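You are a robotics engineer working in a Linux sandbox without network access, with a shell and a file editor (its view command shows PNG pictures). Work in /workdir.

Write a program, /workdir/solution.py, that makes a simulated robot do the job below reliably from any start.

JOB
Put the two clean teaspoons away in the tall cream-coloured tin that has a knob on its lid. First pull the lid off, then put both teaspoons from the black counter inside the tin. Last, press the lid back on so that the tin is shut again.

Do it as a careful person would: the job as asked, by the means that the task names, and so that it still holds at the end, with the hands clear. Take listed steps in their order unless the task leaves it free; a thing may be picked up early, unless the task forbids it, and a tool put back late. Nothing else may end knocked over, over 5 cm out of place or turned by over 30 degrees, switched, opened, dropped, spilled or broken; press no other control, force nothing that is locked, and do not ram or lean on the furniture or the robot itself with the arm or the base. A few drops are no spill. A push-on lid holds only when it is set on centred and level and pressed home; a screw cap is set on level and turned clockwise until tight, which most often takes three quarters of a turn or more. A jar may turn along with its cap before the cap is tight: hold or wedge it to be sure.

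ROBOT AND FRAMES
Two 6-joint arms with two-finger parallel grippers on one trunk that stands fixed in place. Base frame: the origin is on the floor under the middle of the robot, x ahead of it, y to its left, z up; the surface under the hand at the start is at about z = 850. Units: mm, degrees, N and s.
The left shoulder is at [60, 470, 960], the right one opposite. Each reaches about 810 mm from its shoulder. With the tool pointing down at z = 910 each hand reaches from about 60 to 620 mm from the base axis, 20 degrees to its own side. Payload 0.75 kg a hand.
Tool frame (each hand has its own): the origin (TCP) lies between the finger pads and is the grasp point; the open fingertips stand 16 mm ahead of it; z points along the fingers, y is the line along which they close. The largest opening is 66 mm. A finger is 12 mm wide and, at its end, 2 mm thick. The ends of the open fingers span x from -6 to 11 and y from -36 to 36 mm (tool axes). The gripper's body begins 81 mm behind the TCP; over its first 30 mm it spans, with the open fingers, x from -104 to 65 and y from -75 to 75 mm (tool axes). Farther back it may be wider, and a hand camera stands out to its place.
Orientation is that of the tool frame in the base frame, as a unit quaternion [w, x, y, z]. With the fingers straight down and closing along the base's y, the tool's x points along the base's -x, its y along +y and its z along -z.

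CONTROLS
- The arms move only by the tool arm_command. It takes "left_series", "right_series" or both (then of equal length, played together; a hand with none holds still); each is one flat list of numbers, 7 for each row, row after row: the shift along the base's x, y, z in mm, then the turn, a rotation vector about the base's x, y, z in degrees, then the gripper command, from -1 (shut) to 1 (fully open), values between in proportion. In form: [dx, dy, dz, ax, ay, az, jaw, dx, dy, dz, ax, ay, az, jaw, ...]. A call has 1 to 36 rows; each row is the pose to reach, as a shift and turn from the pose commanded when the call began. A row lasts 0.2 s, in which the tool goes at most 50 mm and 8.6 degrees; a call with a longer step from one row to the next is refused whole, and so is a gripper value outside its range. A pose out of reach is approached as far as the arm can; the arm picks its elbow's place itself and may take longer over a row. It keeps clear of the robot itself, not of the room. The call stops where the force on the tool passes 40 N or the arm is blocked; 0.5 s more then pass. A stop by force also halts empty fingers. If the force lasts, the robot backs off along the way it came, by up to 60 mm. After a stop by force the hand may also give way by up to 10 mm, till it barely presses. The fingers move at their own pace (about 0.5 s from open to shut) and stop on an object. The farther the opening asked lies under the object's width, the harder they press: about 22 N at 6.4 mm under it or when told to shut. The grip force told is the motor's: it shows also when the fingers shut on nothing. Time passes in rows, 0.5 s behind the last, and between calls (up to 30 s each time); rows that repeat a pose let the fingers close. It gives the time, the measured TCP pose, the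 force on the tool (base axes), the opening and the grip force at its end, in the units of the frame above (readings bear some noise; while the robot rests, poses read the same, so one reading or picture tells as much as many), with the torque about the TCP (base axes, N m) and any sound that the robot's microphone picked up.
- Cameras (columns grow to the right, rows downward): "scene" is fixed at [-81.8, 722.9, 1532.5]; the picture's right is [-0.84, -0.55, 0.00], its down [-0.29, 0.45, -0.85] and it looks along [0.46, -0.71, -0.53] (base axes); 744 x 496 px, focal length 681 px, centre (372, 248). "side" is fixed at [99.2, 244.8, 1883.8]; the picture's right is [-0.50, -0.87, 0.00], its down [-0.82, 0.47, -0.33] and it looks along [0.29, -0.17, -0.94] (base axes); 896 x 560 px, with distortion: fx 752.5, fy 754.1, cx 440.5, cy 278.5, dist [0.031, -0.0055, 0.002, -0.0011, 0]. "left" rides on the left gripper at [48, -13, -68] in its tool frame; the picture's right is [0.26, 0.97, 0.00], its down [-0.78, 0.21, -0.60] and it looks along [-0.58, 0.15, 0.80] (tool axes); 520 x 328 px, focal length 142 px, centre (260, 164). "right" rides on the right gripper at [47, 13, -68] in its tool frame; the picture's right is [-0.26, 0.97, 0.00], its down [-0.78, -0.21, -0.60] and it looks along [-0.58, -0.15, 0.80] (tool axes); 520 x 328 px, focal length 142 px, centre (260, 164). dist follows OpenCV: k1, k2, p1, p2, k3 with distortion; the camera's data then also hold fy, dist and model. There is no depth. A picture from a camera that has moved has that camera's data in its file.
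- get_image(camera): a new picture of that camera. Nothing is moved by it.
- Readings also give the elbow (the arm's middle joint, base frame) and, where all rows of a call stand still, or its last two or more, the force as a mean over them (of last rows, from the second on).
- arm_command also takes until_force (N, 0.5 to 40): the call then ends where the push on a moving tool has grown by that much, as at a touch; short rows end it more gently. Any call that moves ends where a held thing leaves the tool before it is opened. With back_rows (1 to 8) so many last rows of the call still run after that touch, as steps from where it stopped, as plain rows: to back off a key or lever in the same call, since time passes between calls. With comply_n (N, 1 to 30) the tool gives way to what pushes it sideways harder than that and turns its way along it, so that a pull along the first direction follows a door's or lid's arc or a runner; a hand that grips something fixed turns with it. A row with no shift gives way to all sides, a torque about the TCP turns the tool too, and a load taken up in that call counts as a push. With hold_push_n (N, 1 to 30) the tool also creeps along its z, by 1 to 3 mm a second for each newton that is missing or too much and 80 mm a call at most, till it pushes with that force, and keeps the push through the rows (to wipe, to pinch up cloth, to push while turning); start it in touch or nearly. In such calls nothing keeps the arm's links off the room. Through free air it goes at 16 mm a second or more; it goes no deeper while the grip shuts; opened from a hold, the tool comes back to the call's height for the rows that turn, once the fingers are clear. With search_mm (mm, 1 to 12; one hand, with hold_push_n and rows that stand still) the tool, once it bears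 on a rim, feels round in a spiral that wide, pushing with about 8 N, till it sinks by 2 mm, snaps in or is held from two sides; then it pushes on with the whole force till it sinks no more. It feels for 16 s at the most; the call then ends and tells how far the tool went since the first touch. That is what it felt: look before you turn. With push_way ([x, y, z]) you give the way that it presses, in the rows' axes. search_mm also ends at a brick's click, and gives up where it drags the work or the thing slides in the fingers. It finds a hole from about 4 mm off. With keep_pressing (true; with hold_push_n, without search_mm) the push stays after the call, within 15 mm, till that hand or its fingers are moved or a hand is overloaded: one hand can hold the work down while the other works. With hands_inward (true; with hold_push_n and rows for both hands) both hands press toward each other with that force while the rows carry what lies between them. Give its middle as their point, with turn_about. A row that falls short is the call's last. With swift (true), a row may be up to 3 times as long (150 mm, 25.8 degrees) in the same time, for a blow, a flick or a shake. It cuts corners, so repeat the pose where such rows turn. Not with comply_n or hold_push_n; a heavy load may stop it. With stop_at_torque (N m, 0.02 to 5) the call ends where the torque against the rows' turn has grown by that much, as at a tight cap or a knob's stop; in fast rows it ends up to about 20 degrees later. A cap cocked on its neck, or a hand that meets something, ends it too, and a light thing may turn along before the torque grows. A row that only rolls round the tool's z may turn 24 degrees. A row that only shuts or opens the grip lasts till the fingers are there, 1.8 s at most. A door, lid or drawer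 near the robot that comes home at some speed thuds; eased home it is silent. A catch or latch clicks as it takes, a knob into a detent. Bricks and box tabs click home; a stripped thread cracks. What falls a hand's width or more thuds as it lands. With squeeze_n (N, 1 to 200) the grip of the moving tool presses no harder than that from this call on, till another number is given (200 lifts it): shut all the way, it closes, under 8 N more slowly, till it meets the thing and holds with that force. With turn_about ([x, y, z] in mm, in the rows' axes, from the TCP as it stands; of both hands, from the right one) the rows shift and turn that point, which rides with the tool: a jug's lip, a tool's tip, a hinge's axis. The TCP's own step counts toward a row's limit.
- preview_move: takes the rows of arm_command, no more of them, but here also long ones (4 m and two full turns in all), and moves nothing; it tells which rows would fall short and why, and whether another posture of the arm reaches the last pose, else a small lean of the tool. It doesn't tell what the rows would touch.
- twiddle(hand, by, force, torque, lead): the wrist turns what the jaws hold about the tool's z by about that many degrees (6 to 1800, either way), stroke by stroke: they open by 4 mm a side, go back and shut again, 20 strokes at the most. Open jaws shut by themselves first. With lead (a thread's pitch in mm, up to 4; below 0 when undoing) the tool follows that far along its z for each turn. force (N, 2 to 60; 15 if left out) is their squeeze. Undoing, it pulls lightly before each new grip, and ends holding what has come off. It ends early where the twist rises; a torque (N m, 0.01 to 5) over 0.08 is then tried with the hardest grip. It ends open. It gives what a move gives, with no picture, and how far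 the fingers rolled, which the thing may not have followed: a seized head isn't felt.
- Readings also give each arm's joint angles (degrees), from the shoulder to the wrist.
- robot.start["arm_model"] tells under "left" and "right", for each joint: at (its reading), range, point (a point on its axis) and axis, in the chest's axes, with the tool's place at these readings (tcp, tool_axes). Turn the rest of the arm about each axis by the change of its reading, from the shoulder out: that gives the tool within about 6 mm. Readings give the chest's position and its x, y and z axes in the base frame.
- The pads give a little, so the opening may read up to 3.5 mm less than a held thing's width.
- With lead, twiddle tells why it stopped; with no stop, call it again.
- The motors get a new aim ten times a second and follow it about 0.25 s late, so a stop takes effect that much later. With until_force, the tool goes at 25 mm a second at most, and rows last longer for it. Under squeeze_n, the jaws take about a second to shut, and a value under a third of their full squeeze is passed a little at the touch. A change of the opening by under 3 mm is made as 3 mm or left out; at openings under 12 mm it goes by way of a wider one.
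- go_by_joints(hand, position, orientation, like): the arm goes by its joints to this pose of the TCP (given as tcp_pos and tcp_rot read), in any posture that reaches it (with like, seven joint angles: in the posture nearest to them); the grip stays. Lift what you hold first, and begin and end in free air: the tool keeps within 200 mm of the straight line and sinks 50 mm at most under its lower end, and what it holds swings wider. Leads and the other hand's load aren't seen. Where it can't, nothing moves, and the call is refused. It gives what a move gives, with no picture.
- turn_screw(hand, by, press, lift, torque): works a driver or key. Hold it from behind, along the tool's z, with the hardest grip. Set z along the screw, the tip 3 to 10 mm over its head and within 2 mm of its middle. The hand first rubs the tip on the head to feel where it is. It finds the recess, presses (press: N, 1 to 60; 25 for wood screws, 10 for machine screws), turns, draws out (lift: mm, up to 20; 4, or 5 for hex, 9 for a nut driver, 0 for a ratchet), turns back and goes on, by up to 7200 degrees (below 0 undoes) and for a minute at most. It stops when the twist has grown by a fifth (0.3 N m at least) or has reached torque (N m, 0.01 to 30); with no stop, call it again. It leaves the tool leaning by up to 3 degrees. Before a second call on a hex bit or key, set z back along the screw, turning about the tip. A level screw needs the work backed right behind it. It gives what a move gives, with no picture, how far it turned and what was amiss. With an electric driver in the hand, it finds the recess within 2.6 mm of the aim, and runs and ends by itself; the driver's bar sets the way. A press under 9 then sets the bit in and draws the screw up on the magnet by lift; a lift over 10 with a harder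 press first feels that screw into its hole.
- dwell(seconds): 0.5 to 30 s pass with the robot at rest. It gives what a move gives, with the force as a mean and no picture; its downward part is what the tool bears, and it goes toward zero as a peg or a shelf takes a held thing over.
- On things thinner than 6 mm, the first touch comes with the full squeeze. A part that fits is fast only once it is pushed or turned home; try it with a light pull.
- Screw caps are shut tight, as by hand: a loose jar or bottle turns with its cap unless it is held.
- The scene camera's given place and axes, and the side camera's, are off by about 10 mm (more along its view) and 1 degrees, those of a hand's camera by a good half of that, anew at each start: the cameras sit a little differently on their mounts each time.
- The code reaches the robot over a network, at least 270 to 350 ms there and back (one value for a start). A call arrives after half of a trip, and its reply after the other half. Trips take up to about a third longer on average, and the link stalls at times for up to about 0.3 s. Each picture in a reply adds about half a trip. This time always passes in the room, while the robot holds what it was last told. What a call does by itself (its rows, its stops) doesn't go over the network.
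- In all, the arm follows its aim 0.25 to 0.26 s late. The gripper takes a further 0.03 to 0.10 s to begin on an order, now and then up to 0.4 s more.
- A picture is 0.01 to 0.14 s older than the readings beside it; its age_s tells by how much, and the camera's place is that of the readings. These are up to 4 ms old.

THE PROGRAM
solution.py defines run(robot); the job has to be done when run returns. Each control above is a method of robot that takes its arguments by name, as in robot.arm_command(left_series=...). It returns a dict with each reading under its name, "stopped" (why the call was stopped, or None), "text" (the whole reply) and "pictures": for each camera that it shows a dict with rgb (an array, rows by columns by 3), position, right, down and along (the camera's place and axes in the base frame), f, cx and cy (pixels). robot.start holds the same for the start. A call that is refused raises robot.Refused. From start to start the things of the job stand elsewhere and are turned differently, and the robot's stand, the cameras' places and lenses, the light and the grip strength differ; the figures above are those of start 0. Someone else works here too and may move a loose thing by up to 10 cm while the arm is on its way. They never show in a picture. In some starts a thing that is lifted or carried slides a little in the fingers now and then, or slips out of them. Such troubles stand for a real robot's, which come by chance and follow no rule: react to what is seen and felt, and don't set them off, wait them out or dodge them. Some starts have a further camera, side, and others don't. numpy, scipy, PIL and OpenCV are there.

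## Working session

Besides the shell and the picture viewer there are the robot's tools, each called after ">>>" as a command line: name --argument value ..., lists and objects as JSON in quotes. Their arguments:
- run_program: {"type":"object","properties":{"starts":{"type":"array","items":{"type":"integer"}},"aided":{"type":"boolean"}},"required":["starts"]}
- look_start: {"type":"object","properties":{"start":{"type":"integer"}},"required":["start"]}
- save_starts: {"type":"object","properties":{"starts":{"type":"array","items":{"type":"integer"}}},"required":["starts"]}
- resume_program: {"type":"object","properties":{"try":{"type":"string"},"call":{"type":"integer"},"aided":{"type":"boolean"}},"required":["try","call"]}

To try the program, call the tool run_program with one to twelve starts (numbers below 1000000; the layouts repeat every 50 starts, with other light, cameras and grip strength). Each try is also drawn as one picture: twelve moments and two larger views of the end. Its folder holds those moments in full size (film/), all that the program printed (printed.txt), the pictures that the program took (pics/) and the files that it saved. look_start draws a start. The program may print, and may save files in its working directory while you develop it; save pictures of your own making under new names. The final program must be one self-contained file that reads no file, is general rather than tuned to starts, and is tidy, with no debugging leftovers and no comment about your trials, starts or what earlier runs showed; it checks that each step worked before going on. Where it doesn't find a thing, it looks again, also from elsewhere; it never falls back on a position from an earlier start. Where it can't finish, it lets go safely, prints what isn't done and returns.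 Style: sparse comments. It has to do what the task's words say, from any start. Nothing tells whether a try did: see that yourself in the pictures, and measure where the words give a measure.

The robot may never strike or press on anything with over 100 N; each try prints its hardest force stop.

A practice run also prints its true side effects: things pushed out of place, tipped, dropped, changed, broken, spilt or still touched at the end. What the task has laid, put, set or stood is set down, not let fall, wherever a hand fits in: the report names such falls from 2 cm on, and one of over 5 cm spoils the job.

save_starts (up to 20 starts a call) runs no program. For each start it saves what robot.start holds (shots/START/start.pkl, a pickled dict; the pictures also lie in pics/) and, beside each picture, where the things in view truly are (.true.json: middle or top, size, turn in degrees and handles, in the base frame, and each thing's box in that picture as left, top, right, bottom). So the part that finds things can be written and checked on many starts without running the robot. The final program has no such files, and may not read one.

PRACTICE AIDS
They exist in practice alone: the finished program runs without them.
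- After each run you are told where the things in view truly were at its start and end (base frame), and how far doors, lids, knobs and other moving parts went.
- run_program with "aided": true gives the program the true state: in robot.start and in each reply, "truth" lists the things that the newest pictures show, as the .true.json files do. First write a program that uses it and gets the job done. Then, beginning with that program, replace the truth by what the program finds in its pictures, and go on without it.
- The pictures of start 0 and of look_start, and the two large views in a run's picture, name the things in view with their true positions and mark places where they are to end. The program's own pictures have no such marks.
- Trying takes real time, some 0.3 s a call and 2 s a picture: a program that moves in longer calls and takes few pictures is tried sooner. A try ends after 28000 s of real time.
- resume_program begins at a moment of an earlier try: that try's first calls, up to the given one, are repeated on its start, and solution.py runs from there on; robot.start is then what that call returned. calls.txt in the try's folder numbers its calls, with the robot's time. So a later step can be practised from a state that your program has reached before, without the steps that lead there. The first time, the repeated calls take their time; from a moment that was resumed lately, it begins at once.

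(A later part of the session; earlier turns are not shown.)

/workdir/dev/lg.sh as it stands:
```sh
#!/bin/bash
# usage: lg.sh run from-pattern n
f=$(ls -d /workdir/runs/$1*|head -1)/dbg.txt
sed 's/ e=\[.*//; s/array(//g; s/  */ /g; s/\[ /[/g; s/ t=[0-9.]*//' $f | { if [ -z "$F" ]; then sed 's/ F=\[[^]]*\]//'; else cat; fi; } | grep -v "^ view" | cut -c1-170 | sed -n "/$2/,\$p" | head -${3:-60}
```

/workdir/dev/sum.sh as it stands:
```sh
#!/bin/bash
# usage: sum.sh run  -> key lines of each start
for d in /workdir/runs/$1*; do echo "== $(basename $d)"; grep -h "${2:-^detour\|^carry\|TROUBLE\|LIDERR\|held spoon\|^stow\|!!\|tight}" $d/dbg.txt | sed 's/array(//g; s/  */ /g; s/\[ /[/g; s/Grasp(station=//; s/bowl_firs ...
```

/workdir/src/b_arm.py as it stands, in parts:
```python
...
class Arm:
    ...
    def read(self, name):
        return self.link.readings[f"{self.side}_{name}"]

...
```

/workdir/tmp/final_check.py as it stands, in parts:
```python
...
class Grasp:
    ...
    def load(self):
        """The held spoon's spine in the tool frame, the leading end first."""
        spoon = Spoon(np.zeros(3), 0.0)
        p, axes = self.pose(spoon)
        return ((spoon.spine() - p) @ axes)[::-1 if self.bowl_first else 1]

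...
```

```bash
cd /workdir && dev/sum.sh 033 'hook\|LIDERR\|^carry'; F=1 dev/lg.sh 033_start190 ' hook' 34 | cut -c1-120;  F=1 dev/lg.sh 033_start127 ' hook' 20 | cut -c1-120
```

```text
== 033_start119
carry left [632. 208. 850.] 48 0 19.9
carry left [633.1 212.7 850. ] 48 0 0.0
 hook 180
 = LIDERR  5.1 -0.0 0.5 tilt 12
== 033_start120
carry left [656. 160. 850.] 57 -15 32.2
carry left [655.7 157.2 850. ] 57 -15 15.7
 hook 90
 = LIDERR  3.5 -2.5 -0.4 tilt 12
== 033_start123
carry left [656. 184. 850.] 60 -15 37.5
carry left [660. 187.1 850. ] 60 -15 20.2
 hook 90
 = LIDERR  0.5 1.8 1.6 tilt 13
== 033_start127
carry right [632. -152. 850.] 54 15 28.6
carry right [631.6 -153.2 850. ] 54 15 12.1
 hook 90
 = LIDERR  2.3 2.0 -0.4 tilt 12
carry right [584. -176. 850.] 54 -15 28.7
carry right [632.7 -153.7 850. ] 54 15 12.5
 hook 90
 = LIDERR  1.8 -1.4 -1.6 tilt 12
== 033_start144
carry right [680. -248. 850.] 57 -15 36.4
carry right [678.8 -249.7 850. ] 57 -15 18.7
carry right [677.6 -260.5 850. ] 57 -15 17.8
 hook 90
 = LIDERR  2.8 -2.2 -1.0 tilt 12
== 033_start174
carry right [680. -248. 850.] 60 -15 38.7
carry right [677.4 -244.3 850. ] 60 -15 20.2
 hook 90
 = LIDERR  5.9 -0.9 -2.0 tilt 12
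== 033_start187
carry left [656. 136. 850.] 57 -15 31.8
carry left [658.9 126.1 850. ] 57 -15 15.7
 hook 90
 = LIDERR  1.9 12.6 2.1 tilt 11
== 033_start190
carry left [632. 232. 850.] 57 -15 32.1
carry left [634. 226.3 850. ] 57 -15 15.7
 hook 90
 = LIDERR  2.3 -1.2 0.5 tilt 12
 hook -90
 = LIDERR  2.2 -1.7 1.5 tilt 12
carry left [631.3 230.8 850. ] 57 -15 15.7
 hook 90
 = LIDERR  1.9 -2.4 1.5 tilt 12
 hook 90
[168] l move p=[634.1 91.5 1051. ] err=[-1.2 0.2 -2.6] tilt=58.2 F=[26.6, -14.7, 4.1] w=18.1
[169] l move p=[635.1 92. 1039. ] err=[-0.2 0.7 -4.6] tilt=58.2 F=[-8.4, 3.6, 0.3] w=18.1
[170] l move p=[635.8 91.8 1044.4] err=[0.5 0.5 0.8] tilt=58.4 F=[0.8, -0.2, -8.1] w=18.1
[171] l move p=[635.1 91.8 1045.5] err=[-0.2 0.5 1.9] tilt=58.7 F=[13.7, -7.5, -2.6] w=18.1
[172] l move p=[635.7 90.9 1044.1] err=[0.4 -0.4 0.5] tilt=58.8 F=[-11.5, 6.3, -0.1] w=18.1
 = LIDERR near,side,up 2.3 -1.2 0.5 tilt 12
[174] l move p=[634.6 89.3 1029.2] err=[-0.7 -2. -2.4] tilt=58.4 F=[5.8, -3.0, 6.4] w=18.1
[175] l move p=[626. 78.2 1030.1] err=[0.5 0.7 -1.5] tilt=58.9 F=[25.6, -14.2, 1.5] w=18.1
[176] l move p=[620.1 69.5 1022.1] err=[1.4 1.7 0.6] tilt=58.4 F=[5.9, -2.2, 7.0] w=18.1
[177] l move p=[621.6 71.7 1020.4] err=[-0.5 -1. -0.1] tilt=58.3 F=[3.0, -5.5, 6.3] w=18.1
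[178] l move p=[621.8 71.6 1016.8] err=[-0.3 -1.1 2.3] tilt=58.6 F=[10.2, -9.3, 9.8] w=18.1
[179] l move p=[622. 71.6 1016.7] err=[-0.1 -1.1 6.2] tilt=58.8 F=[0.4, -2.7, 8.4] w=18.1
[180] l move p=[622.8 71.3 1016.2] err=[0.7 -1.4 9.7] tilt=59.2 F=[2.6, -1.9, 10.1] w=18.1
[181] l move p=[623.6 71.6 1015.2] err=[1.5 -1.1 12.7] tilt=60.1 F=[10.5, -9.3, 12.2] w=18.1
[182] l move p=[623.7 71.4 1015. ] err=[1.6 -1.3 16.5] tilt=60.1 F=[1.3, -0.8, 11.2] w=18.1
[183] l move p=[624.1 71.1 1014.7] err=[2. -1.6 20.2] tilt=60.7 F=[5.0, -4.3, 13.9] w=18.1
[184] l move p=[620.3 70.9 1059.3] err=[-1.8 -1.8 -1.2] tilt=58.0 F=[-2.7, 2.4, -10.5] w=18.1
 = lid [617.9 71.1 1016.4] [3. -0.7] 0.58 132 ('err', [-0.1, 1.1, -2.6]), 3)
 drift [0.2 1.8 0. ] 1.0 1.0 71
 hook -90
[187] l move p=[607.5 54.2 1052.4] err=[-0.4 -0.3 -1.4] tilt=63.0 F=[20.7, -18.3, 1.4] w=18.1
[188] l move p=[606.6 53.2 1042.4] err=[-1.3 -1.3 -1.4] tilt=63.1 F=[-3.6, 3.2, 2.0] w=18.1
[189] l move p=[607.6 54.6 1041.2] err=[-0.3 0.1 -2.6] tilt=62.9 F=[-13.9, 12.8, -4.0] w=18.1
[190] l move p=[608.5 54.9 1044.3] err=[0.6 0.4 0.5] tilt=63.0 F=[-2.7, 3.1, -9.8] w=18.1
 = LIDERR near,side,up 2.2 -1.7 1.5 tilt 12
[192] l move p=[608.1 53.7 1032. ] err=[0.2 -0.8 0.2] tilt=63.2 F=[4.4, -3.9, 4.6] w=18.1
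[193] l move p=[617. 66.5 1033.3] err=[-0.7 -1.8 1.5] tilt=63.9 F=[19.0, -20.8, -0.4] w=18.1
[194] l move p=[623.3 77.3 1021.9] err=[-1.3 -0.7 0.2] tilt=62.8 F=[0.4, -1.3, 4.5] w=18.1
[195] l move p=[622.6 75.9 1019.2] err=[1.4 2.7 -1.5] tilt=62.4 F=[-10.5, 9.6, -0.5] w=18.1
[196] l move p=[622.9 75.3 1016.8] err=[1.7 2.1 2.1] tilt=62.8 F=[-1.9, 3.8, 3.7] w=17.8
[197] l move p=[623.2 75. 1016. ] err=[2. 1.8 5.3] tilt=63.0 F=[4.8, -0.5, 9.1] w=17.8
[198] l move p=[623.3 74.3 1015.6] err=[2.1 1.1 8.9] tilt=63.6 F=[6.4, -3.3, 10.7] w=17.8
[199] l move p=[623.8 74.3 1015.1] err=[2.6 1.1 12.4] tilt=64.1 F=[10.5, -7.6, 12.0] w=17.8
 hook 90
[172] r move p=[551.8 10.4 1051.1] err=[0.8 -0.4 -2.9] tilt=53.4 F=[-18.2, -20.4, -6.6] w=18.7
[173] r move p=[550.5 10.6 1041.8] err=[-0.5 -0.2 -2.2] tilt=53.6 F=[21.5, 22.4, 2.8] w=18.7
[174] r move p=[550.2 12.8 1048.6] err=[-0.8 2. 4.6] tilt=54.3 F=[-0.4, 0.9, -7.9] w=18.7
[175] r move p=[550.5 9. 1040.4] err=[-0.5 -1.8 -3.6] tilt=53.0 F=[1.0, 2.0, 5.5] w=18.7
[176] r move p=[551. 11.2 1041.4] err=[0. 0.4 -2.6] tilt=53.5 F=[-11.8, -11.6, -2.2] w=18.7
 = LIDERR near,side,up 2.3 2.0 -0.4 tilt 12
[178] r move p=[551.2 9.1 1034. ] err=[0.2 -1.7 2. ] tilt=53.5 F=[20.7, 22.7, 2.7] w=18.7
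[179] r move p=[560.6 -1.3 1033.1] err=[-1.9 0.4 1.1] tilt=53.8 F=[15.3, 18.3, -0.7] w=18.5
[180] r move p=[568.8 -8.5 1020.1] err=[-1.7 2. -1.8] tilt=53.0 F=[3.3, 4.7, 6.1] w=18.5
[181] r move p=[568. -7.6 1020.2] err=[1.5 -1.6 -0.7] tilt=53.0 F=[12.4, 9.9, -5.7] w=18.5
[182] r move p=[568.4 -6.8 1016.8] err=[1.9 -0.8 1.9] tilt=53.1 F=[-1.4, -3.6, 6.0] w=18.5
 !! snap None
[183] r move p=[569.1 -6.3 1015.6] err=[2.6 -0.3 4.7] tilt=53.6 F=[11.2, 8.8, 9.4] w=18.5
 !! pop None
[184] r relax p=[568.9 -6.5 1017. ] err=None tilt=53.4 F=[-14.6, -12.2, -5.2] w=18.5
[185] r grip p=[569.1 -6.3 1017.4] err=None tilt=53.5 F=[-0.3, -1.2, 1.8] w=66.1
[186] r move p=[539.1 -34. 1070.7] err=[-0.3 -0.6 3.5] tilt=53.8 F=[16.7, 16.5, 2.8] w=66.1
[187] r travel p=[508.2 -81.7 1074.6] err=[-1.1 -0.5 4.4] tilt=36.5 F=[0.5, 1.7, -8.6] w=66.1
 = tea [567.3 -7.9 987.7] [1.4 1. ] 0.95 184 ('err', [-1.7, -0.9, 3.2]), 0)
```

```bash
cd /workdir && cp solution.py tmp/sol_033.py && cat > solution.py <<'E'
import numpy as np
def show(robot, tag):
    r = robot.get_image(camera="right")
    T = r["truth"]; c = [t for t in T if t["name"] == "tea canister"][0]
    print(tag, r["left_tcp_pos"], r["left_wrist_force"], "tin", c["centre"], c["tilt"])
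    for t in T:
        if t["name"] in ("lid", "teaspoon"): print("   ", {k: v for k, v in t.items() if k != "box"})
def go(robot, d, jaw, n=3):
    r = robot.arm_command(left_series=[x for k in range(1, n + 1) for x in [*(np.array(d) * k / n).tolist(), 0, 0, 0, jaw]])
    print("  go", d, jaw, r.get("heard"), r["stopped"], r["left_grip_width"])
def run(robot):
    show(robot, "pressing")
    go(robot, [0, 0, 0], -0.1)
    show(robot, "open")
    go(robot, [0, 0, 0], -1)
    show(robot, "regrip")
    for _ in range(4):
        go(robot, [0, 0, -4], -1)
        show(robot, "press")
E
sed -n 174,182p runs/033_start190/calls.txt
```

```text
174 330.4 s arm_command
175 332.3 s arm_command
176 334.1 s arm_command
177 335.7 s arm_command
178 337.2 s arm_command
179 338.6 s arm_command
180 340.3 s arm_command
181 342.1 s arm_command
182 344.2 s arm_command
```

>>> resume_program --try "033_start190" --call 179 --aided true

```text
start 190: the program crashed; ended at 339 s after 1 calls; force stops 0; side effects: tea canister/cap is still touched; picture: runs/034_start190/film.png
truly, at the start (base frame, mm): tea canister middle [622.0, 68.0, 917.0], turned 159.0 degrees; teaspoon middle [410.0, 250.0, 857.0], turned -90.0 degrees; teaspoon middle [430.0, -140.0, 857.0], turned -90.0 degrees; can of tomatoes middle [330.0, 50.0, 905.0], turned -90.0 degrees; ramekin middle [350.0, -310.0, 873.0], turned -90.0 degrees; lid middle [622.0, 68.0, 993.0], turned 159.0 degrees
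truly, at the end (base frame, mm): tea canister middle [621.0, 69.0, 917.0], turned 160.0 degrees; teaspoon middle [634.0, 64.0, 916.0], turned 148.0 degrees; teaspoon middle [617.0, 37.0, 921.0], turned 67.0 degrees; lid middle [621.0, 70.0, 995.0], turned 159.0 degrees; can of tomatoes middle [330.0, 50.0, 905.0], turned -90.0 degrees; ramekin middle [350.0, -310.0, 873.0], turned -90.0 degrees; mortar middle [598.0, -362.0, 895.0], turned -90.0 degrees
truly, parts that move: kitchen scale tare button slides from 0 (shut) to 2 (open) mm: -0 at the start, -0 to -0 on the way, -0 at the end
Traceback (most recent call last):
  File "solution.py", line 12, in run
    show(robot, "pressing")
    ~~~~^^^^^^^^^^^^^^^^^^^
  File "solution.py", line 5, in show
    print(tag, r["left_tcp_pos"], r["left_wrist_force"], "tin", c["centre"], c["tilt"])
               ~^^^^^^^^^^^^^^^^
KeyError: 'left_tcp_pos'
```

```bash
cd /workdir && cp tmp/sol_033.py solution.py; ls runs/033_start190 | grep -v pkl; grep "^stow\|held spoon" runs/033_start190/dbg.txt | sed 's/array(//g; s/  */ /g'; cat > tmp/r28.py <<'E'
import glob,pickle,re,numpy as np
np.set_printoptions(suppress=True,precision=0,linewidth=200)
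for d in sorted(glob.glob('/workdir/runs/0[23]*_start*')):
    if int(d.split('/')[-1][:3])<29 or '029_start110' in d: continue
    try: L=open(d+'/dbg.txt').read().split('\n')
    except: continue
    drops=[]
    for i,l in enumerate(L):
        if l.startswith('stow'): g=re.sub(r'[a-z_]+=|Grasp\(| ','',l[5:].split(')')[0]).replace('True','B').replace('False','H').replace('left','L').replace('right','R'); held=[]
        if 'held spoon' in l:
            held.append(l)
            if len(held)==2:
                m=re.search(r'tilt (-?\d+) tip \[(.*?)\]',l); tip=np.array(m.group(2).split(),float)
                e=re.search(r'relerr\', array\(\[(.*?)\]',l); e=np.array(e.group(1).split(','),float) if e else None
                # next view truth
                T=None
                for l2 in L[i+1:]:
                    m2=re.match(r'  view (\d+)',l2)
                    if m2:
                        T=pickle.load(open(glob.glob(f'{d}/v{int(m2.group(1)):03d}_*')[0],'rb'))[2].get('truth'); break
                c=[t for t in T if t['name']=='tea canister'][0]['centre']
                S=[(np.array(t['centre'])-[c[0],c[1],0]).astype(int).tolist() for t in T if t['name']=='teaspoon' and t['centre'][2]>880]
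                drops.append(f'{g} t{m.group(1)} tip{tip[:2]} h{tip[2]+135:.0f} -> {S}')
    print(d[-12:].replace('_start','/'),' | '.join(drops).replace(', ',',').replace('.','').replace('  ',' '))
E
python3 tmp/r28.py
```

```text
calls.txt
dbg.txt
film
film.png
lag.txt
pics
printed.txt
solution.py
stow left Grasp(station=45, bowl_first=True, lean=12) 38.17104139612883
 = held spoon [ 640.1 58.3 1069.6] tilt 72 tip [ 0.3 1.3 18. ] ('relerr', [ 1.9, -0.4, -3.9]), 75)
 = held spoon [622.9 71.3 978.1] tilt 72 tip [-17.2 14.3 -73.4] ('relerr', [ 1.8, -0.3, -3.4]), 75)
stow right Grasp(station=45, bowl_first=True, lean=24) 53.530435258236054
 = held spoon [ 607.9 44.1 1069.7] tilt 72 tip [-2.1 -2.9 18.2] ('relerr', [-0.7, 20.9, 6.2]), 105)
 = held spoon [623.8 63.1 990.5] tilt 72 tip [ 13.5 15.6 -61.2] ('relerr', [ 3.2, 20. , 11. ]), 104)
029/104 L45,B,12 t65 tip[-17 13] h53 -> [[10,-5,914]] | R45,B,36 t58 tip[ 9 11] h103 -> [[9,-5,914],[-6,-1,907]]
029/112 R87,H,12 t65 tip[-22 -16] h70 -> [[0,-1,906]] | L45,B,24 t65 tip[ 13 -15] h83 -> [[-15,-13,910],[-3,0,906]]
029/167 L45,B,12 t72 tip[-20  9] h62 -> [[8,-12,916]] | R38,B,36 t46 tip[15 2] h96 -> [[-4,-5,906],[-2,2,906]]
029/175 L45,B,24 t65 tip[ 8 -18] h82 -> [[-5,21,918]] | R78,H,24 t65 tip[-23 -17] h70 -> [[-4,21,918],[0,-1,905]]
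029/183 L38,B,36 t44 tip[ 4 -5] h103 -> [[-3,-12,915]] | R87,B,0 t58 tip[-18 -12] h103 -> [[-2,-12,915],[-1,5,907]]
030/102 L45,B,24 t72 tip[-14 14] h54 -> [[10,-9,916]] | R87,H,12 t72 tip[-15 -16] h70 -> [[12,-7,916],[-1,-1,905]]
030/105 L45,B,12 t72 tip[-16 14] h61 -> [[17,0,917]] | R45,B,12 t72 tip[18 11] h90 -> [[5,3,907],[-6,-5,908]]
030/113 L45,B,12 t65 tip[-18 14] h51 -> [[11,-4,914]] | R45,B,12 t58 tip[10 10] h97 -> [[11,-4,914],[-4,-31,921]]
030/124 L45,B,36 t72 tip[ 16 -23] h64 -> [[-7,7,912]] | R68,H,0 t65 tip[-15 -14] h88 -> [[-1,-1,907],[7,-7,907]]
030/143 L45,B,36 t72 tip[ 13 -22] h67 -> [[-8,12,914]] | R68,H,12 t65 tip[-17 -13] h81 -> [[-7,12,913],[-4,3,906]]
030/160 L45,B,36 t58 tip[ 13 -15] h88 -> [[-7,23,919]] | R45,B,12 t72 tip[-16 -13] h59 -> [[0,10,911],[0,0,906]]
031/103 L45,B,12 t72 tip[-9 25] h77 -> [[6,-11,915]] | R68,H,12 t65 tip[-15 -16] h84 -> [[7,-10,915],[-1,1,906]]
031/106 L45,B,0 t72 tip[-18 24] h70 -> [[12,-1,913]] | R45,B,12 t65 tip[-14 -18] h53 -> [[14,1,913],[9,7,915]]
031/107 L45,B,12 t72 tip[-14 15] h62 -> [[16,-15,920]] | R45,B,12 t72 tip[-17 -17] h63 -> [[18,-10,919],[7,-5,909]]
031/108 L45,B,12 t72 tip[-15 15] h65 -> [[13,-7,917]] | R45,B,0 t72 tip[-21 -15] h70 -> [[15,-2,916],[7,0,911]]
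031/111 L45,B,36 t72 tip[ 21 -19] h69 -> [[-1,12,912]] | R45,B,12 t72 tip[-15 -16] h60 -> [[2,9,909],[10,8,915]]
031/114 L45,B,0 t72 tip[-8 22] h67 -> [[9,-6,913]] | R87,B,0 t58 tip[-17 -12] h104 -> [[16,0,914],[1,-1,906]]
031/129 L45,B,36 t73 tip[ 22 -15] h60 -> [[-7,15,915]] | R68,B,0 t58 tip[-21 -19] h94 -> [[0,3,905],[10,1,913]]
031/140 L45,B,12 t72 tip[-16 14] h61 -> [[11,-7,916]] | R45,B,12 t72 tip[18 11] h87 -> [[10,-9,916],[-8,-8,909]]
031/144 L45,B,36 t72 tip[ 16 -14] h65 -> [[-12,11,915]] | R45,B,12 t72 tip[-17 -16] h62 -> [[-8,11,914],[10,-3,912]]
031/147 L45,B,24 t65 tip[-17 12] h49 -> [[12,-5,916]] | R45,B,12 t72 tip[16 14] h92 -> [[10,-8,916],[-9,12,910]]
032/118 L45,B,24 t65 tip[-15 17] h48 -> [[12,-6,916]] | R68,B,0 t65 tip[ -9 -28] h90 -> [[10,-1,913],[1,10,914]]
032/119 
032/123 L45,B,0 t72 tip[-15 26] h68 -> [[14,-4,915]] | R45,B,0 t72 tip[-22 -16] h67 -> [[7,6,907],[-1,1,906]]
032/128 L45,B,12 t72 tip[-15 17] h59 -> [[5,-12,915]] | R56,H,12 t65 tip[-19 -22] h98 -> [[6,-11,915],[-4,2,906]]
032/137 L45,B,12 t72 tip[-16 15] h62 -> [[16,-3,917]] | R56,B,0 t65 tip[-22 -18] h76 -> [[16,-3,917],[5,5,913]]
032/194 L45,B,36 t73 tip[ 18 -12] h67 -> [[-9,17,917]] | R45,B,12 t72 tip[-16 -15] h64 -> [[-6,17,916],[12,-3,914]]
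033/119 L45,B,30 t65 tip[-16 15] h42 -> [[10,-8,916]] | R45,B,0 t72 tip[-14 -26] h69 -> [[7,7,907],[-3,2,906]]
033/120 L45,B,12 t72 tip[-15 16] h63 -> [[12,-13,918]] | R45,B,0 t72 tip[-19 -21] h72 -> [[15,-8,918],[7,6,914]]
033/123 L45,B,0 t65 tip[-18 22] h68 -> [[11,-5,915]] | R45,B,0 t72 tip[-23 -19] h66 -> [[6,6,907],[5,2,911]]
033/127 L45,B,12 t72 tip[-15 14] h59 -> [[15,-9,918]] | R45,B,12 t72 tip[-15 -16] h67 -> [[16,-4,917],[2,-3,906]]
033/144 L45,B,36 t72 tip[ 16 -14] h72 -> [[-11,12,917]] | R45,B,12 t71 tip[-18 -19] h56 -> [[-11,12,917],[15,-3,915]]
033/174 L45,B,36 t72 tip[ 17 -23] h70 -> [[-5,10,914]] | R45,B,12 t72 tip[-22 -19] h61 -> [[5,5,905],[7,-3,912]]
033/187 L45,B,12 t72 tip[-15 15] h61 -> [[16,-4,917]] | R68,B,0 t64 tip[-14 -14] h86 -> [[12,11,909],[2,-2,907]]
033/190 L45,B,12 t72 tip[-17 14] h62 -> [[12,-8,916]] | R45,B,24 t72 tip[14 16] h74 -> [[13,-6,916],[-4,-33,921]]
```

```bash
cd /workdir && cat > solution.py <<'E'
import numpy as np
def show(robot, tag):
    T = robot.get_image(camera="right")["truth"]
    print("     ", tag, [(t["name"][:4], t["centre"], t["tilt"], t["yaw"]) for t in T if t["name"] in ("lid", "teaspoon", "tea canister") and "centre" in t])
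def go(robot, d, a, jaw, n=3):
    r = robot.arm_command(left_series=[x for k in range(1, n + 1) for x in [*(np.array(d) * k / n).tolist(), 0, 0, a * k / n, jaw]])
    print("go", d, a, jaw, r.get("heard"), r["stopped"], r["left_tcp_pos"], r["left_wrist_force"])
def run(robot):
    go(robot, [0, 0, -4], 0, -1)
    show(robot, "pressing")
    for a in (8, 8, 8, -24, -8, -8, -8):
        go(robot, [0, 0, 0], a, -1, 4)
        show(robot, "twist")
    go(robot, [0, 0, 0], 0, 1)
    show(robot, "open")
E
```

```text
(no output)
```

>>> resume_program --try "033_start190" --call 179 --aided true

```text
start 190: the program ran to its end; ended at 358 s after 18 calls; force stops 0; side effects: none; picture: runs/035_start190/film.png
truly, at the start (base frame, mm): tea canister middle [622.0, 68.0, 917.0], turned 159.0 degrees; teaspoon middle [410.0, 250.0, 857.0], turned -90.0 degrees; teaspoon middle [430.0, -140.0, 857.0], turned -90.0 degrees; can of tomatoes middle [330.0, 50.0, 905.0], turned -90.0 degrees; ramekin middle [350.0, -310.0, 873.0], turned -90.0 degrees; lid middle [622.0, 68.0, 993.0], turned 159.0 degrees
truly, at the end (base frame, mm): tea canister middle [620.0, 74.0, 917.0], turned 138.0 degrees; lid middle [620.0, 74.0, 993.0], turned 137.0 degrees; can of tomatoes middle [330.0, 50.0, 905.0], turned -90.0 degrees; ramekin middle [350.0, -310.0, 873.0], turned -90.0 degrees; mortar middle [598.0, -362.0, 895.0], turned -90.0 degrees
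go [0, 0, -4] 0 -1 None None [622.6, 71.3, 1016.7] [3.7, -3.9, 10.3]
      pressing [('tea ', [621.0, 69.0, 918.0], 0, 160.0), ('lid', [622.0, 70.0, 995.0], 2, 159.0)]
go [0, 0, 0] 8 -1 snap None [623.5, 75.0, 1014.3] [-13.4, 11.9, 2.6]
      twist [('tea ', [623.0, 73.0, 918.0], 1, 165.0), ('lid', [623.0, 74.0, 993.0], 1, 167.0)]
go [0, 0, 0] 8 -1 None None [624.9, 77.3, 1013.2] [-16.4, 16.3, 3.2]
      twist [('tea ', [624.0, 76.0, 917.0], 0, 172.0), ('lid', [624.0, 76.0, 993.0], 0, 175.0)]
go [0, 0, 0] 8 -1 None None [623.8, 76.2, 1012.6] [-15.3, 16.6, 2.1]
      twist [('tea ', [623.0, 75.0, 917.0], 0, 178.0), ('lid', [623.0, 75.0, 993.0], 0, -177.0)]
go [0, 0, 0] -24 -1 None None [624.8, 71.6, 1013.8] [16.4, -13.7, 11.7]
      twist [('tea ', [623.0, 71.0, 917.0], 0, 157.0), ('lid', [623.0, 71.0, 993.0], 0, 160.0)]
go [0, 0, 0] -8 -1 None None [623.2, 71.7, 1014.2] [-0.8, -1.9, 4.8]
      twist [('tea ', [621.0, 71.0, 917.0], 0, 151.0), ('lid', [621.0, 71.0, 993.0], 0, 153.0)]
go [0, 0, 0] -8 -1 None None [621.6, 73.6, 1014.2] [-17.7, 8.8, 3.3]
      twist [('tea ', [620.0, 73.0, 917.0], 0, 144.0), ('lid', [620.0, 73.0, 993.0], 0, 145.0)]
go [0, 0, 0] -8 -1 None None [622.4, 74.8, 1014.2] [-19.9, 8.1, 3.6]
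      twist [('tea ', [620.0, 74.0, 917.0], 0, 138.0), ('lid', [620.0, 74.0, 993.0], 0, 137.0)]
go [0, 0, 0] 0 1 None None [623.0, 75.6, 1015.0] [1.0, -0.5, 0.8]
      open [('tea ', [620.0, 74.0, 917.0], 0, 138.0), ('lid', [620.0, 74.0, 993.0], 0, 137.0)]
```

```bash
cd /workdir && ls && cat build.sh && cat final.py && wc -l src/* && cat src/h_job.py
```

```text
build.sh
dev
final.py
mont.py
pics
runs
shots
show.py
solution.py
src
start0
tmp
tools_summ.py
#!/bin/bash
cd /workdir; cat src/a_head.py src/dbg.py $(ls src/[b-y]_*.py) "$@" > solution.py
import glob, re, sys, ast
parts=[]
for f in sorted(glob.glob('/workdir/src/[a-y]_*.py')):
    lines=[]
    for l in open(f).read().split('\n'):
        if l.rstrip().endswith('#D'): continue
        lines.append(re.sub(r'^(\s*)#F ',r'\1',l))
    parts.append('\n'.join(lines).strip('\n'))
text='\n\n\n'.join(parts)+'\n'
text=re.sub(r'\n{4,}','\n\n\n',text)
ast.parse(text)
for word in ('log(','check(','truth','record(','open(','pickle','report('):
    for i,l in enumerate(text.split('\n')):
        if re.search(r'(?<![\w.])'+re.escape(word) if word in('log(','open(') else re.escape(word),l): print('LEFT',i+1,l)
open(sys.argv[1] if sys.argv[1:] else '/workdir/solution.py','w').write(text)
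print(text.count('\n'),'lines; longest',max(map(len,text.split('\n'))))
   70 src/a_head.py
  239 src/b_arm.py
  275 src/c_view.py
   89 src/d_spoon.py
   33 src/dbg.py
  152 src/e_eye.py
  120 src/f_room.py
  300 src/g_plan.py
  502 src/h_job.py
 1780 total
class Hold:
    """Where the lid sits in a hand, kept up to date by that hand's camera."""

    def __init__(self, arm, eyes, lid):
        self.arm, self.eyes = arm, eyes
        self.origin, self.axis = (lid.origin - arm.p) @ arm.axes, lid.axis @ arm.axes
        self.upright = self.axis if lid.axis[2] < math.cos(math.radians(7)) else UP @ arm.axes
        self.look()
        self.bias = turn(np.degrees(np.cross(self.axis, self.upright)))

    def look(self):
        arm = self.arm
        lid = Round(LID, arm.p + arm.axes @ self.origin, arm.axes @ self.axis)
        view = self.eyes.look(arm.side)
        for slack in (8.0, 3.0):
            lid.fit(view, slack, slack, slack)
        check(self.eyes, lid)  #D
        if arm.width < 12:
            arm.load = NOTHING
            raise Failure("the lid slipped out of the fingers")
        if lid.match > 0.4:
            self.origin, self.axis = (lid.origin - arm.p) @ arm.axes, lid.axis @ arm.axes
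        arm.load = (lid.parts()[0][1][::3] - arm.p) @ arm.axes

    def pose(self, origin, lean=np.zeros(3), swing=0.0):
        """The tool's pose that puts the lid's origin at a place, turned by lean from level."""
        upright = self.bias @ self.axis
        axes = tool_axes(self.arm.azimuth(origin) + swing, math.degrees(math.acos(-upright[2])))
        axes = turn(lean) @ turn(np.degrees(np.cross(axes @ upright, UP))) @ axes
        return origin - axes @ self.origin, axes

    def resting(self, spot, swing):
        """The tool's pose with the lid on the counter: level, or on its near edge if only that is in reach."""
        for degrees in range(0, 31, 3):
            lean = -degrees * heading(self.arm.azimuth(spot) + swing + 90)
            p, axes = self.pose(spot + LID_RADIUS * math.sin(math.radians(degrees)) * UP, lean, swing)
            if self.arm.chain.reaches(np.array([p, p + 60 * UP]), axes, reserve=0.6).all():
                return p, axes
        raise Failure("the lid has slid too far in the fingers")


class Watch:
    """One hand keeps an eye on the tin while the other works over it."""

    def __init__(self, arm, eyes, tin):
        self.arm, self.eyes, self.origin = arm, eyes, tin.origin
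        self.post = arm.p, arm.axes
        self.first = eyes.look(arm.side)

    def drift(self):
        """How far the tin has slid; None if it has been moved more than a little."""
        view = self.eyes.look(self.arm.side)
        view.paint(view.hidden, self.origin + revolve([(72.0, -20.0), (72.0, 90.0)]))
        self.first.hidden = view.hidden
        before, now = (Round(TIN, self.origin).fit(shot, 10.0, 0.5, 0.5) for shot in (self.first, view))
        log("    drift", now.origin - before.origin, before.match, now.match, now.support)  #D
        if now.match < 0.7 * before.match or flat_distance(now.origin, before.origin) > 15:
            return None
        return at_height(now.origin - before.origin, 0.0)


class Job:
    PARKED = 0, 330, 20, 190
    PERCHES = [((45, 450, 24), (45, 400, 0), (15, 500, 15)), ((55, 480, 15), (28, 400, 10), (-8, 450, 15))]

    def __init__(self, robot):
        self.link = Link(robot)
        self.arms = [Arm(self.link, side) for side in ("left", "right")]
        self.eyes = Eyes(self.link, self.arms)
        self.room = Room()
        self.plan = Planner(self.arms, self.eyes, self.room)
        self.troubles = (Failure, robot.Refused)
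        self.perches = itertools.cycle(self.PERCHES)
        self.spoons, self.unsure = [], False  # those on the counter, and whether they have to be sought afresh
        self.stowed, self.shut = 0, True

    def attempt(self, step, tries=4):
        """Repeats a step until it works; each step begins by looking how things stand."""
        for left in reversed(range(tries)):
            try:
                return step()
            except self.troubles as trouble:
                log("TROUBLE", step.__name__, trouble)  #D
                print("  trouble:", step.__name__, self.link.count, trouble)  #D
                self.clear_hands()
                if not left:
                    raise Failure(str(trouble)) from trouble

    # Getting about

    def travel(self, arm, p, axes):
        if not arm.chain.reaches(p, axes, reserve=1.0):
            raise Failure(f"the {arm.side} hand cannot reach {np.round(p).tolist()}")
        other = self.plan.other(arm)
        if not len(other.load) and self.plan.crowded(arm, p, axes):
            log("  make way")  #D
            self.go(other, *self.perch_pose(other, *self.PARKED))
        self.go(arm, p, axes)

    def go(self, arm, p, axes):
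        arm.pursue(lambda: self.plan.route(arm, p, axes, 3.0 if len(arm.load) else 4.5))
        arm.report("travel", p)  #D

    @staticmethod
    def perch_pose(arm, inward, out, tilt, up=145.0):
        """A pose high over the counter, turned by so many degrees toward the robot's middle."""
        azimuth = -inward * np.sign(arm.shoulder[1])
        return arm.shoulder + out * heading(azimuth) + up * UP, tool_axes(azimuth, tilt)

    def perch(self, arm, *place):
        p, axes = self.perch_pose(arm, *place)
        if np.linalg.norm(arm.p - p) > 15:
            self.travel(arm, p, axes)

    def park(self, *arms):
        for arm in arms:
            self.perch(arm, *self.PARKED)

    def look_at(self, arm, target, swing=0.0, nearest=235):
        if arm.opening < MAX_OPENING:
            arm.grip(MAX_OPENING)
        self.travel(arm, *self.plan.vantage(arm, target, swing, nearest))
        return self.eyes.look(arm.side)

    def clear_hands(self):
        """Lowers whatever is still held onto what lies under it, lets go and draws back."""
        for arm in self.arms:
            with contextlib.suppress(*self.troubles):
                if len(arm.load):
                    depths = np.arange(0.0, 300, 3)
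                    gaps = self.plan.gaps(arm, arm.p - depths[:, None] * UP, arm.axes).min(1)
                    arm.move(arm.p - depths[np.argmax(~(gaps > 3))] * UP, step=10.0, free=False)
            with contextlib.suppress(*self.troubles):
                arm.release(max(arm.opening, 44.0))
                self.park(arm)

    # Finding things

    def tour(self):
        """Views of the counter from both hands and from the fixed cameras."""
        views, perches = [], next(self.perches)
        for arm in self.arms:
            arm.opening = MAX_OPENING
            for place in perches:
                self.perch(arm, *place)
                views.append(self.eyes.look(arm.side))
            self.park(arm)
        return views + [self.eyes.look(name) for name in self.eyes.fixed]

    def circle_tin(self):
        views = []
        for arm in self.arms:
            for swing in (-22, 22):
                with contextlib.suppress(Failure):
                    views.append(self.look_at(arm, self.room.tin - 35 * UP, swing))
            self.park(arm)
        return views

    def spoons_in(self, views, least=0.8):
        for view in views:
            view.paint(view.hidden, self.room.tin + 1.06 * TIN[0][1])
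        spoons = distinct([spoon for view in views for spoon in find_spoons(view) if spoon.match > least], 60.0)
        log("spoons", [(s.middle, round(s.yaw), round(s.match, 2)) for s in spoons])  #D
        return spoons

    def spot_tin(self, views):
        tins = [tin.origin for view in views if (tin := find_round(view, (SHUT_TIN, OPEN_TIN), RIM))]
        if not tins:
            raise Failure("the tin is nowhere to be seen")
        self.room.tin = at_height(np.median(tins, axis=0), RIM)

    def survey(self):
        for arm in self.arms:
            for inward, tilt in ((18, 55), (5, 65), (30, 60)):
                self.perch(arm, inward, 440, tilt, 200)
                if self.eyes.calibrate(arm):
                    break
            self.park(arm)
        views = self.tour()
        self.spot_tin(views)
        self.room.lid = at_height(self.room.tin, LID_SHUT)
        views += self.circle_tin()
        tins = {view: tin for view in views
                if (tin := find_round(view, (SHUT_TIN,), RIM)) and flat_distance(tin.origin, self.room.tin) < 130}
        skews = {arm.side: hand_skew([(view, tins[view]) for view in tins if view.name == arm.side]) for arm in self.arms}
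        for arm in self.arms:
            log("skew", arm.side, turn_vector(skews[arm.side]))  #D
            arm.unskew(skews[arm.side])
        for view in views:
            if view.name in skews:
                view.unskew(skews[view.name])
            elif view in tins:
                view.align(tins[view].origin, self.room.tin)
            else:
                continue
            self.room.carve(view)
        self.room.forget(self.room.tin, TIN_RADIUS + 30)
        self.spoons = self.spoons_in(views)
        for spoon in self.spoons:
            for point in spoon.spine():
                self.room.forget(point, 30)

    def locate(self, arm, shapes, origin, nearest=235):
        """Looks closely at the tin or the lid where it was last seen, then from other sides."""
        for swing in (0, -25, 25):
            view = self.look_at(arm, origin + shapes[0][0][1].mean(0) / 2, swing, nearest)
            found = max((Round(shape, origin).fit(view, 25.0) for shape in shapes), key=lambda fit: fit.match)
            if found.match < 0.8 or not found.fits(view):
                found = find_round(view, shapes, origin[2])
            if found:
                check(self, found.fit(view, 6.0))  #D
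                return found.fit(view, 6.0)
        return None

    def find_tin(self, arm):
        """Whether the tin is open or has the lid on, and where this arm has to seek it."""
        tin = self.locate(arm, (OPEN_TIN, SHUT_TIN), self.room.tin)
        if tin is None:
            self.spot_tin(self.tour())
            raise Failure("the tin is not where it was")
        self.room.tin = at_height(tin.origin, RIM)
        if tin.shape is SHUT_TIN:
            self.room.lid = at_height(tin.origin, LID_SHUT)
        return tin

    def find_lid(self, arm):
        lid = None if self.room.lid is None else self.locate(arm, (LID,), at_height(self.room.lid, COUNTER))
        if lid is None:
            lids = [lid for view in self.tour() + self.circle_tin()
                    if (lid := find_round(view, (LID,), COUNTER)) and flat_distance(lid.origin, self.room.tin) > 95]
            if not lids:
                raise Failure("the lid is nowhere to be seen")
            lid = max(lids, key=lambda lid: lid.match * lid.support)
        self.room.lid = at_height(lid.origin, COUNTER)
        return lid

    def watch(self, arm):
        """Posts the other hand to watch the tin."""
        other = self.plan.other(arm)
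        tin = self.locate(other, (OPEN_TIN, SHUT_TIN), self.room.tin, nearest=320)
        if tin is None:
            raise Failure("the tin is not where it was")
        return Watch(other, self.eyes, tin)

    def drift(self, watch):
        """How far the tin has slid. If it has been moved away, its new place is noted and the step fails."""
        if np.linalg.norm(watch.arm.p - watch.post[0]) > 10:
            self.go(watch.arm, *watch.post)
        drift = watch.drift()
        if drift is None:
            if tin := find_round(self.eyes.look(watch.arm.side), (OPEN_TIN,), RIM):
                self.room.tin = at_height(tin.origin, RIM)
            raise Failure("the tin has been moved")
        return drift

    # The lid

    def take_lid(self, arm, lid, tilt, swing=0.0):
        """Closes in on the knob by sight and grips it."""
        for back in (70.0, 30.0):
            p, axes = knob_pose(arm, lid.origin + KNOB_RISE * lid.axis, tilt, swing)
            if back > 50:
                self.travel(arm, p - back * axes[:, 2] + 8 * UP, axes)
            else:
                arm.move(p - back * axes[:, 2], axes)
            view = self.eyes.look(arm.side)
            lid = Round(LID, lid.origin, lid.axis).fit(view, 10.0, 6.0, 3.0)
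            check(self, lid)  #D
            if lid.match < 0.35 or lid.lacks_knob(view):
                raise Failure("the lid is not where it was")
        arm.settle(*knob_pose(arm, lid.origin + KNOB_RISE * lid.axis, tilt, swing))
        arm.grip(0.0)
        if not 14 < arm.width < 25:
            raise Failure("the fingers missed the knob")
        self.room.lid = None
        return Hold(arm, self.eyes, lid)

    def leave_lid(self, arm, origin):
        arm.release(MAX_OPENING)
        self.room.lid = origin
        arm.move(arm.p - 50 * arm.axes[:, 2] + 20 * UP, free=False)

    def lay_lid(self, hold, carry):
        arm, carry = carry.arm, self.plan.lid_removal(self.spoons, held=carry)
        p, axes = hold.resting(carry.spot, carry.swing)
        self.travel(arm, p + 60 * UP, axes)
        hold.look()
        p, axes = hold.resting(carry.spot, carry.swing)
        arm.move(p + 14 * UP, axes, 10.0, free=False)
        arm.touch_down(p, axes)
        arm.relax(0.5)
        self.leave_lid(arm, carry.spot)

    def pull_lid(self, carry):
        arm = carry.arm
        log("carry", arm.side, carry.spot, carry.tilt, carry.swing, carry.cost)  #D
        watch = self.watch(arm)
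        lid = Round(LID, self.find_tin(arm).origin + (LID_SHUT - RIM) * UP)
        hold = self.take_lid(arm, lid, carry.tilt)
        start = arm.p
        arm.move(start + 38 * UP, step=6.0, free=False)
        self.shut = False
        try:
            self.drift(watch)
        except Failure:
            if self.link.lid_sound != "pop":  # the tin has come up with its lid
                arm.move(start, step=6.0, free=False)
                self.leave_lid(arm, at_height(self.room.tin, LID_SHUT))
                raise
        hold.look()
        self.lay_lid(hold, carry)

    def open_tin(self):
        """Ends with the tin seen open and its lid seen on the counter."""
        arm = min(self.arms, key=lambda arm: flat_distance(arm.shoulder, self.room.tin))
        self.park(self.plan.other(arm))
        if self.find_tin(arm).shape is SHUT_TIN:
            carry = self.plan.lid_removal(self.spoons)
            arm = carry.arm
            self.pull_lid(carry)
            if self.find_tin(arm).shape is SHUT_TIN:
                raise Failure("the lid is still on the tin")
        return arm, self.find_lid(arm)

    def seat_lid(self, arm, hold, rim, side):
        """Hooks the lid over the rim on one side, levels it and presses; True once it has snapped home."""
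        out = heading(arm.azimuth(rim) + side)
        steps = [(14, 26, 1), (14, 16, 1), (14, 4, 1), (-3, 4, 1), (-6, -7, 0), (0, -8, 0)]
        steps += [(0, -depth, 0) for depth in range(14, 36, 4)]
        poses = [hold.pose(rim + shift * out + rise * UP, part * 12 * np.cross(UP, out)) for shift, rise, part in steps]
        if not all(arm.chain.reaches(*pose, reserve=0.8) for pose in poses):
            return False
        log("  hook", side)  #D
        arm.move(*poses[0])
        arm.settle(*poses[1])
        lid_check(self, arm, hold, rim)  #D
        self.link.lid_sound = None
        for pose in poses[2:]:
            done = arm.move(*pose, step=4.0, free=False)
            if self.link.lid_sound == "snap":
                return True
            if not done:
                break
        print("  no snap", self.link.count)  #D
        arm.move(*hold.pose(rim + 32 * UP), step=6.0, free=False)
        return False

    def sight_rim(self, arm, tilt):
        """The rim as seen from nearly the posture in which the lid will be set on it."""
        p, axes = knob_pose(arm, self.room.tin + (KNOB_RISE + 5) * UP, tilt)
        self.travel(arm, p - 35 * axes[:, 2] - 45 * heading(arm.azimuth(p)), axes)
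        rim = Round(OPEN_TIN, self.room.tin).fit(self.eyes.look(arm.side), 10.0, 6.0, 3.0)
        check(self, rim)  #D
        return rim.origin if rim.match > 0.6 and rim.support > 40 else self.room.tin

    def close_tin(self):
        looker, lid = self.open_tin()
        carry = self.plan.carry(self.room.lid[None])
        arm = carry.arm
        log("carry", arm.side, carry.spot, carry.tilt, carry.swing, carry.cost)  #D
        if arm is not looker:
            lid = self.find_lid(arm)
        watch = self.watch(arm)
        self.find_tin(arm)
        rim = self.sight_rim(arm, carry.tilt)
        hold = self.take_lid(arm, lid, carry.tilt, carry.swing)
        try:
            arm.move(arm.p + 55 * UP, step=10.0, free=False)
            self.travel(arm, *hold.pose(rim + 32 * UP))
            for side in (180, 90, -90):
                hold.look()
                if self.seat_lid(arm, hold, rim + self.drift(watch), side):
                    break
            else:
                raise Failure("the lid does not go home")
        except self.troubles:
            if len(arm.load):
                self.lay_lid(hold, carry)
            raise
        arm.relax(0.35)
        self.leave_lid(arm, at_height(rim, LID_SHUT))
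        if self.find_tin(arm).shape is not SHUT_TIN or self.link.lid_sound != "snap":
            raise Failure("the lid did not stay on")
        self.shut = True

    # The spoons

    def sight_spoon(self, arm, spoon, search):
        view = self.eyes.look(arm.side)
        guesses = [spoon] + [seen for seen in (find_spoons(view) if search else [])
                             if flat_distance(seen.middle, spoon.middle) < 30 and abs(wrap(seen.yaw - spoon.yaw)) < 20]
        seen = max((guess.refitted(view, close=True) for guess in guesses), key=lambda seen: seen.match)
        check(self, seen)  #D
        if seen.match < 0.5:
            raise Failure("a teaspoon is not where it was")
        return seen

    def take_spoon(self, arm, grasp, spoon):
        """Closes in on a spoon by sight and pinches its handle; gives the place where it lay."""
        self.plan.misses.append((grasp, spoon.middle))
        p, axes = grasp.pose(spoon)
        self.travel(arm, over(arm, p, 100), axes)
        for rise in (30.0, 14.0):
            spoon = self.sight_spoon(arm, spoon, search=rise > 20)
            spoon.middle[2] = (spoon.middle[2] + COUNTER) / 2 if rise < 20 else spoon.middle[2]
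            p, axes = grasp.pose(spoon)
            arm.opening = SPOON_OPENING
            arm.move(p + rise * UP, axes, rise / 2)
        arm.touch_down(p, axes)
        arm.relax(0.65)
        arm.grip(0.0)
        if not 3.0 < arm.width < 14:
            arm.grip(SPOON_OPENING)
            arm.move(over(arm, p, 60), axes, 10.0, free=False)
            raise Failure("the fingers missed a teaspoon")
        self.plan.misses.pop()
        arm.load = grasp.load()
        arm.move(p + 25 * UP, axes, 8.0, free=False)
        arm.move(over(arm, p, 70), axes)
        return spoon

    def lay_spoon(self, arm, grasp, spoon):
        p, axes = grasp.pose(spoon)
        self.travel(arm, over(arm, p, 70), axes)
        arm.move(p + 35 * UP, axes)
        arm.move(p + 16 * UP, axes, 10.0, free=False)
        arm.touch_down(p, axes)
        arm.relax(0.65)
        arm.release(SPOON_OPENING)
        arm.move(p + 35 * UP, axes, 10.0, free=False)
        arm.move(over(arm, p, 70), axes)

    def insert(self, arm, grasp, drop, watch):
        self.travel(arm, self.room.tin + drop.entry, drop.axes)
        tin = self.room.tin + self.drift(watch)
        arm.settle(tin + drop.entry, drop.axes, 3.0, tries=2)
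        spoon_check(self, arm)  #D
        arm.move(tin + drop.end, drop.axes, 10.0, free=False)
        spoon_check(self, arm)  #D
        arm.release(grasp.release)
        arm.move(tin + drop.entry, drop.axes, free=False)

    def stow_spoon(self):
        self.park(*self.arms)
        if self.unsure or not self.spoons:
            self.spoons = self.spoons_in(self.tour() + self.circle_tin(), 0.72)
        if not self.spoons:
            if self.stowed < 2:
                raise Failure("no teaspoon is to be seen on the counter")
            return
        self.unsure = True
        spoon, *others = self.spoons
        pick = self.plan.pick(spoon, others)
        if pick.stage:
            log("detour", pick.arm.side, pick.grasp, pick.stage.middle, pick.stage.yaw)  #D
            self.take_spoon(pick.arm, pick.grasp, spoon)
            self.lay_spoon(pick.arm, pick.grasp, pick.stage)
            self.park(pick.arm)
            spoon, pick = pick.stage, self.plan.pick(pick.stage, others, detour=False)
        arm, grasp = pick.arm, pick.grasp
        self.find_tin(arm)
        drop = self.plan.drop(arm, grasp)
        if drop is None:
            raise Failure("the tin is out of reach with a teaspoon")
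        log("stow", arm.side, grasp, drop.cost)  #D
        watch = self.watch(arm)
        spoon = self.take_spoon(arm, grasp, spoon)
        try:
            self.insert(arm, grasp, drop, watch)
        except self.troubles:
            if len(arm.load):
                self.lay_spoon(arm, grasp, self.plan.put_back(arm, grasp, spoon, others))
            elif flat_distance(arm.p, self.room.tin + drop.end) < 60:
                self.stowed += 1
            raise
        self.stowed += 1
        self.find_tin(arm)
        self.spoons = distinct(others + self.spoons_in([self.eyes.look(side) for side in self.eyes.mounts]), 60.0)
        self.unsure = len(self.spoons) > len(others)

    def work(self):
        self.attempt(self.survey, 3)
        self.attempt(self.open_tin)
        try:
            for _ in range(5):
                if self.spoons or self.stowed < 2:
                    self.attempt(self.stow_spoon, 5)
        finally:
            self.attempt(self.close_tin)
            self.clear_hands()


def run(robot):
    job = Job(robot)
    try:
        job.work()
    except Failure as failure:
        print(f"Stopped: {failure}.")
    if job.spoons or job.stowed < 2:
        print("Not done: the teaspoons are not both in the tin.")
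    if not job.shut:
        print("Not done: the tin is not shut.")
```

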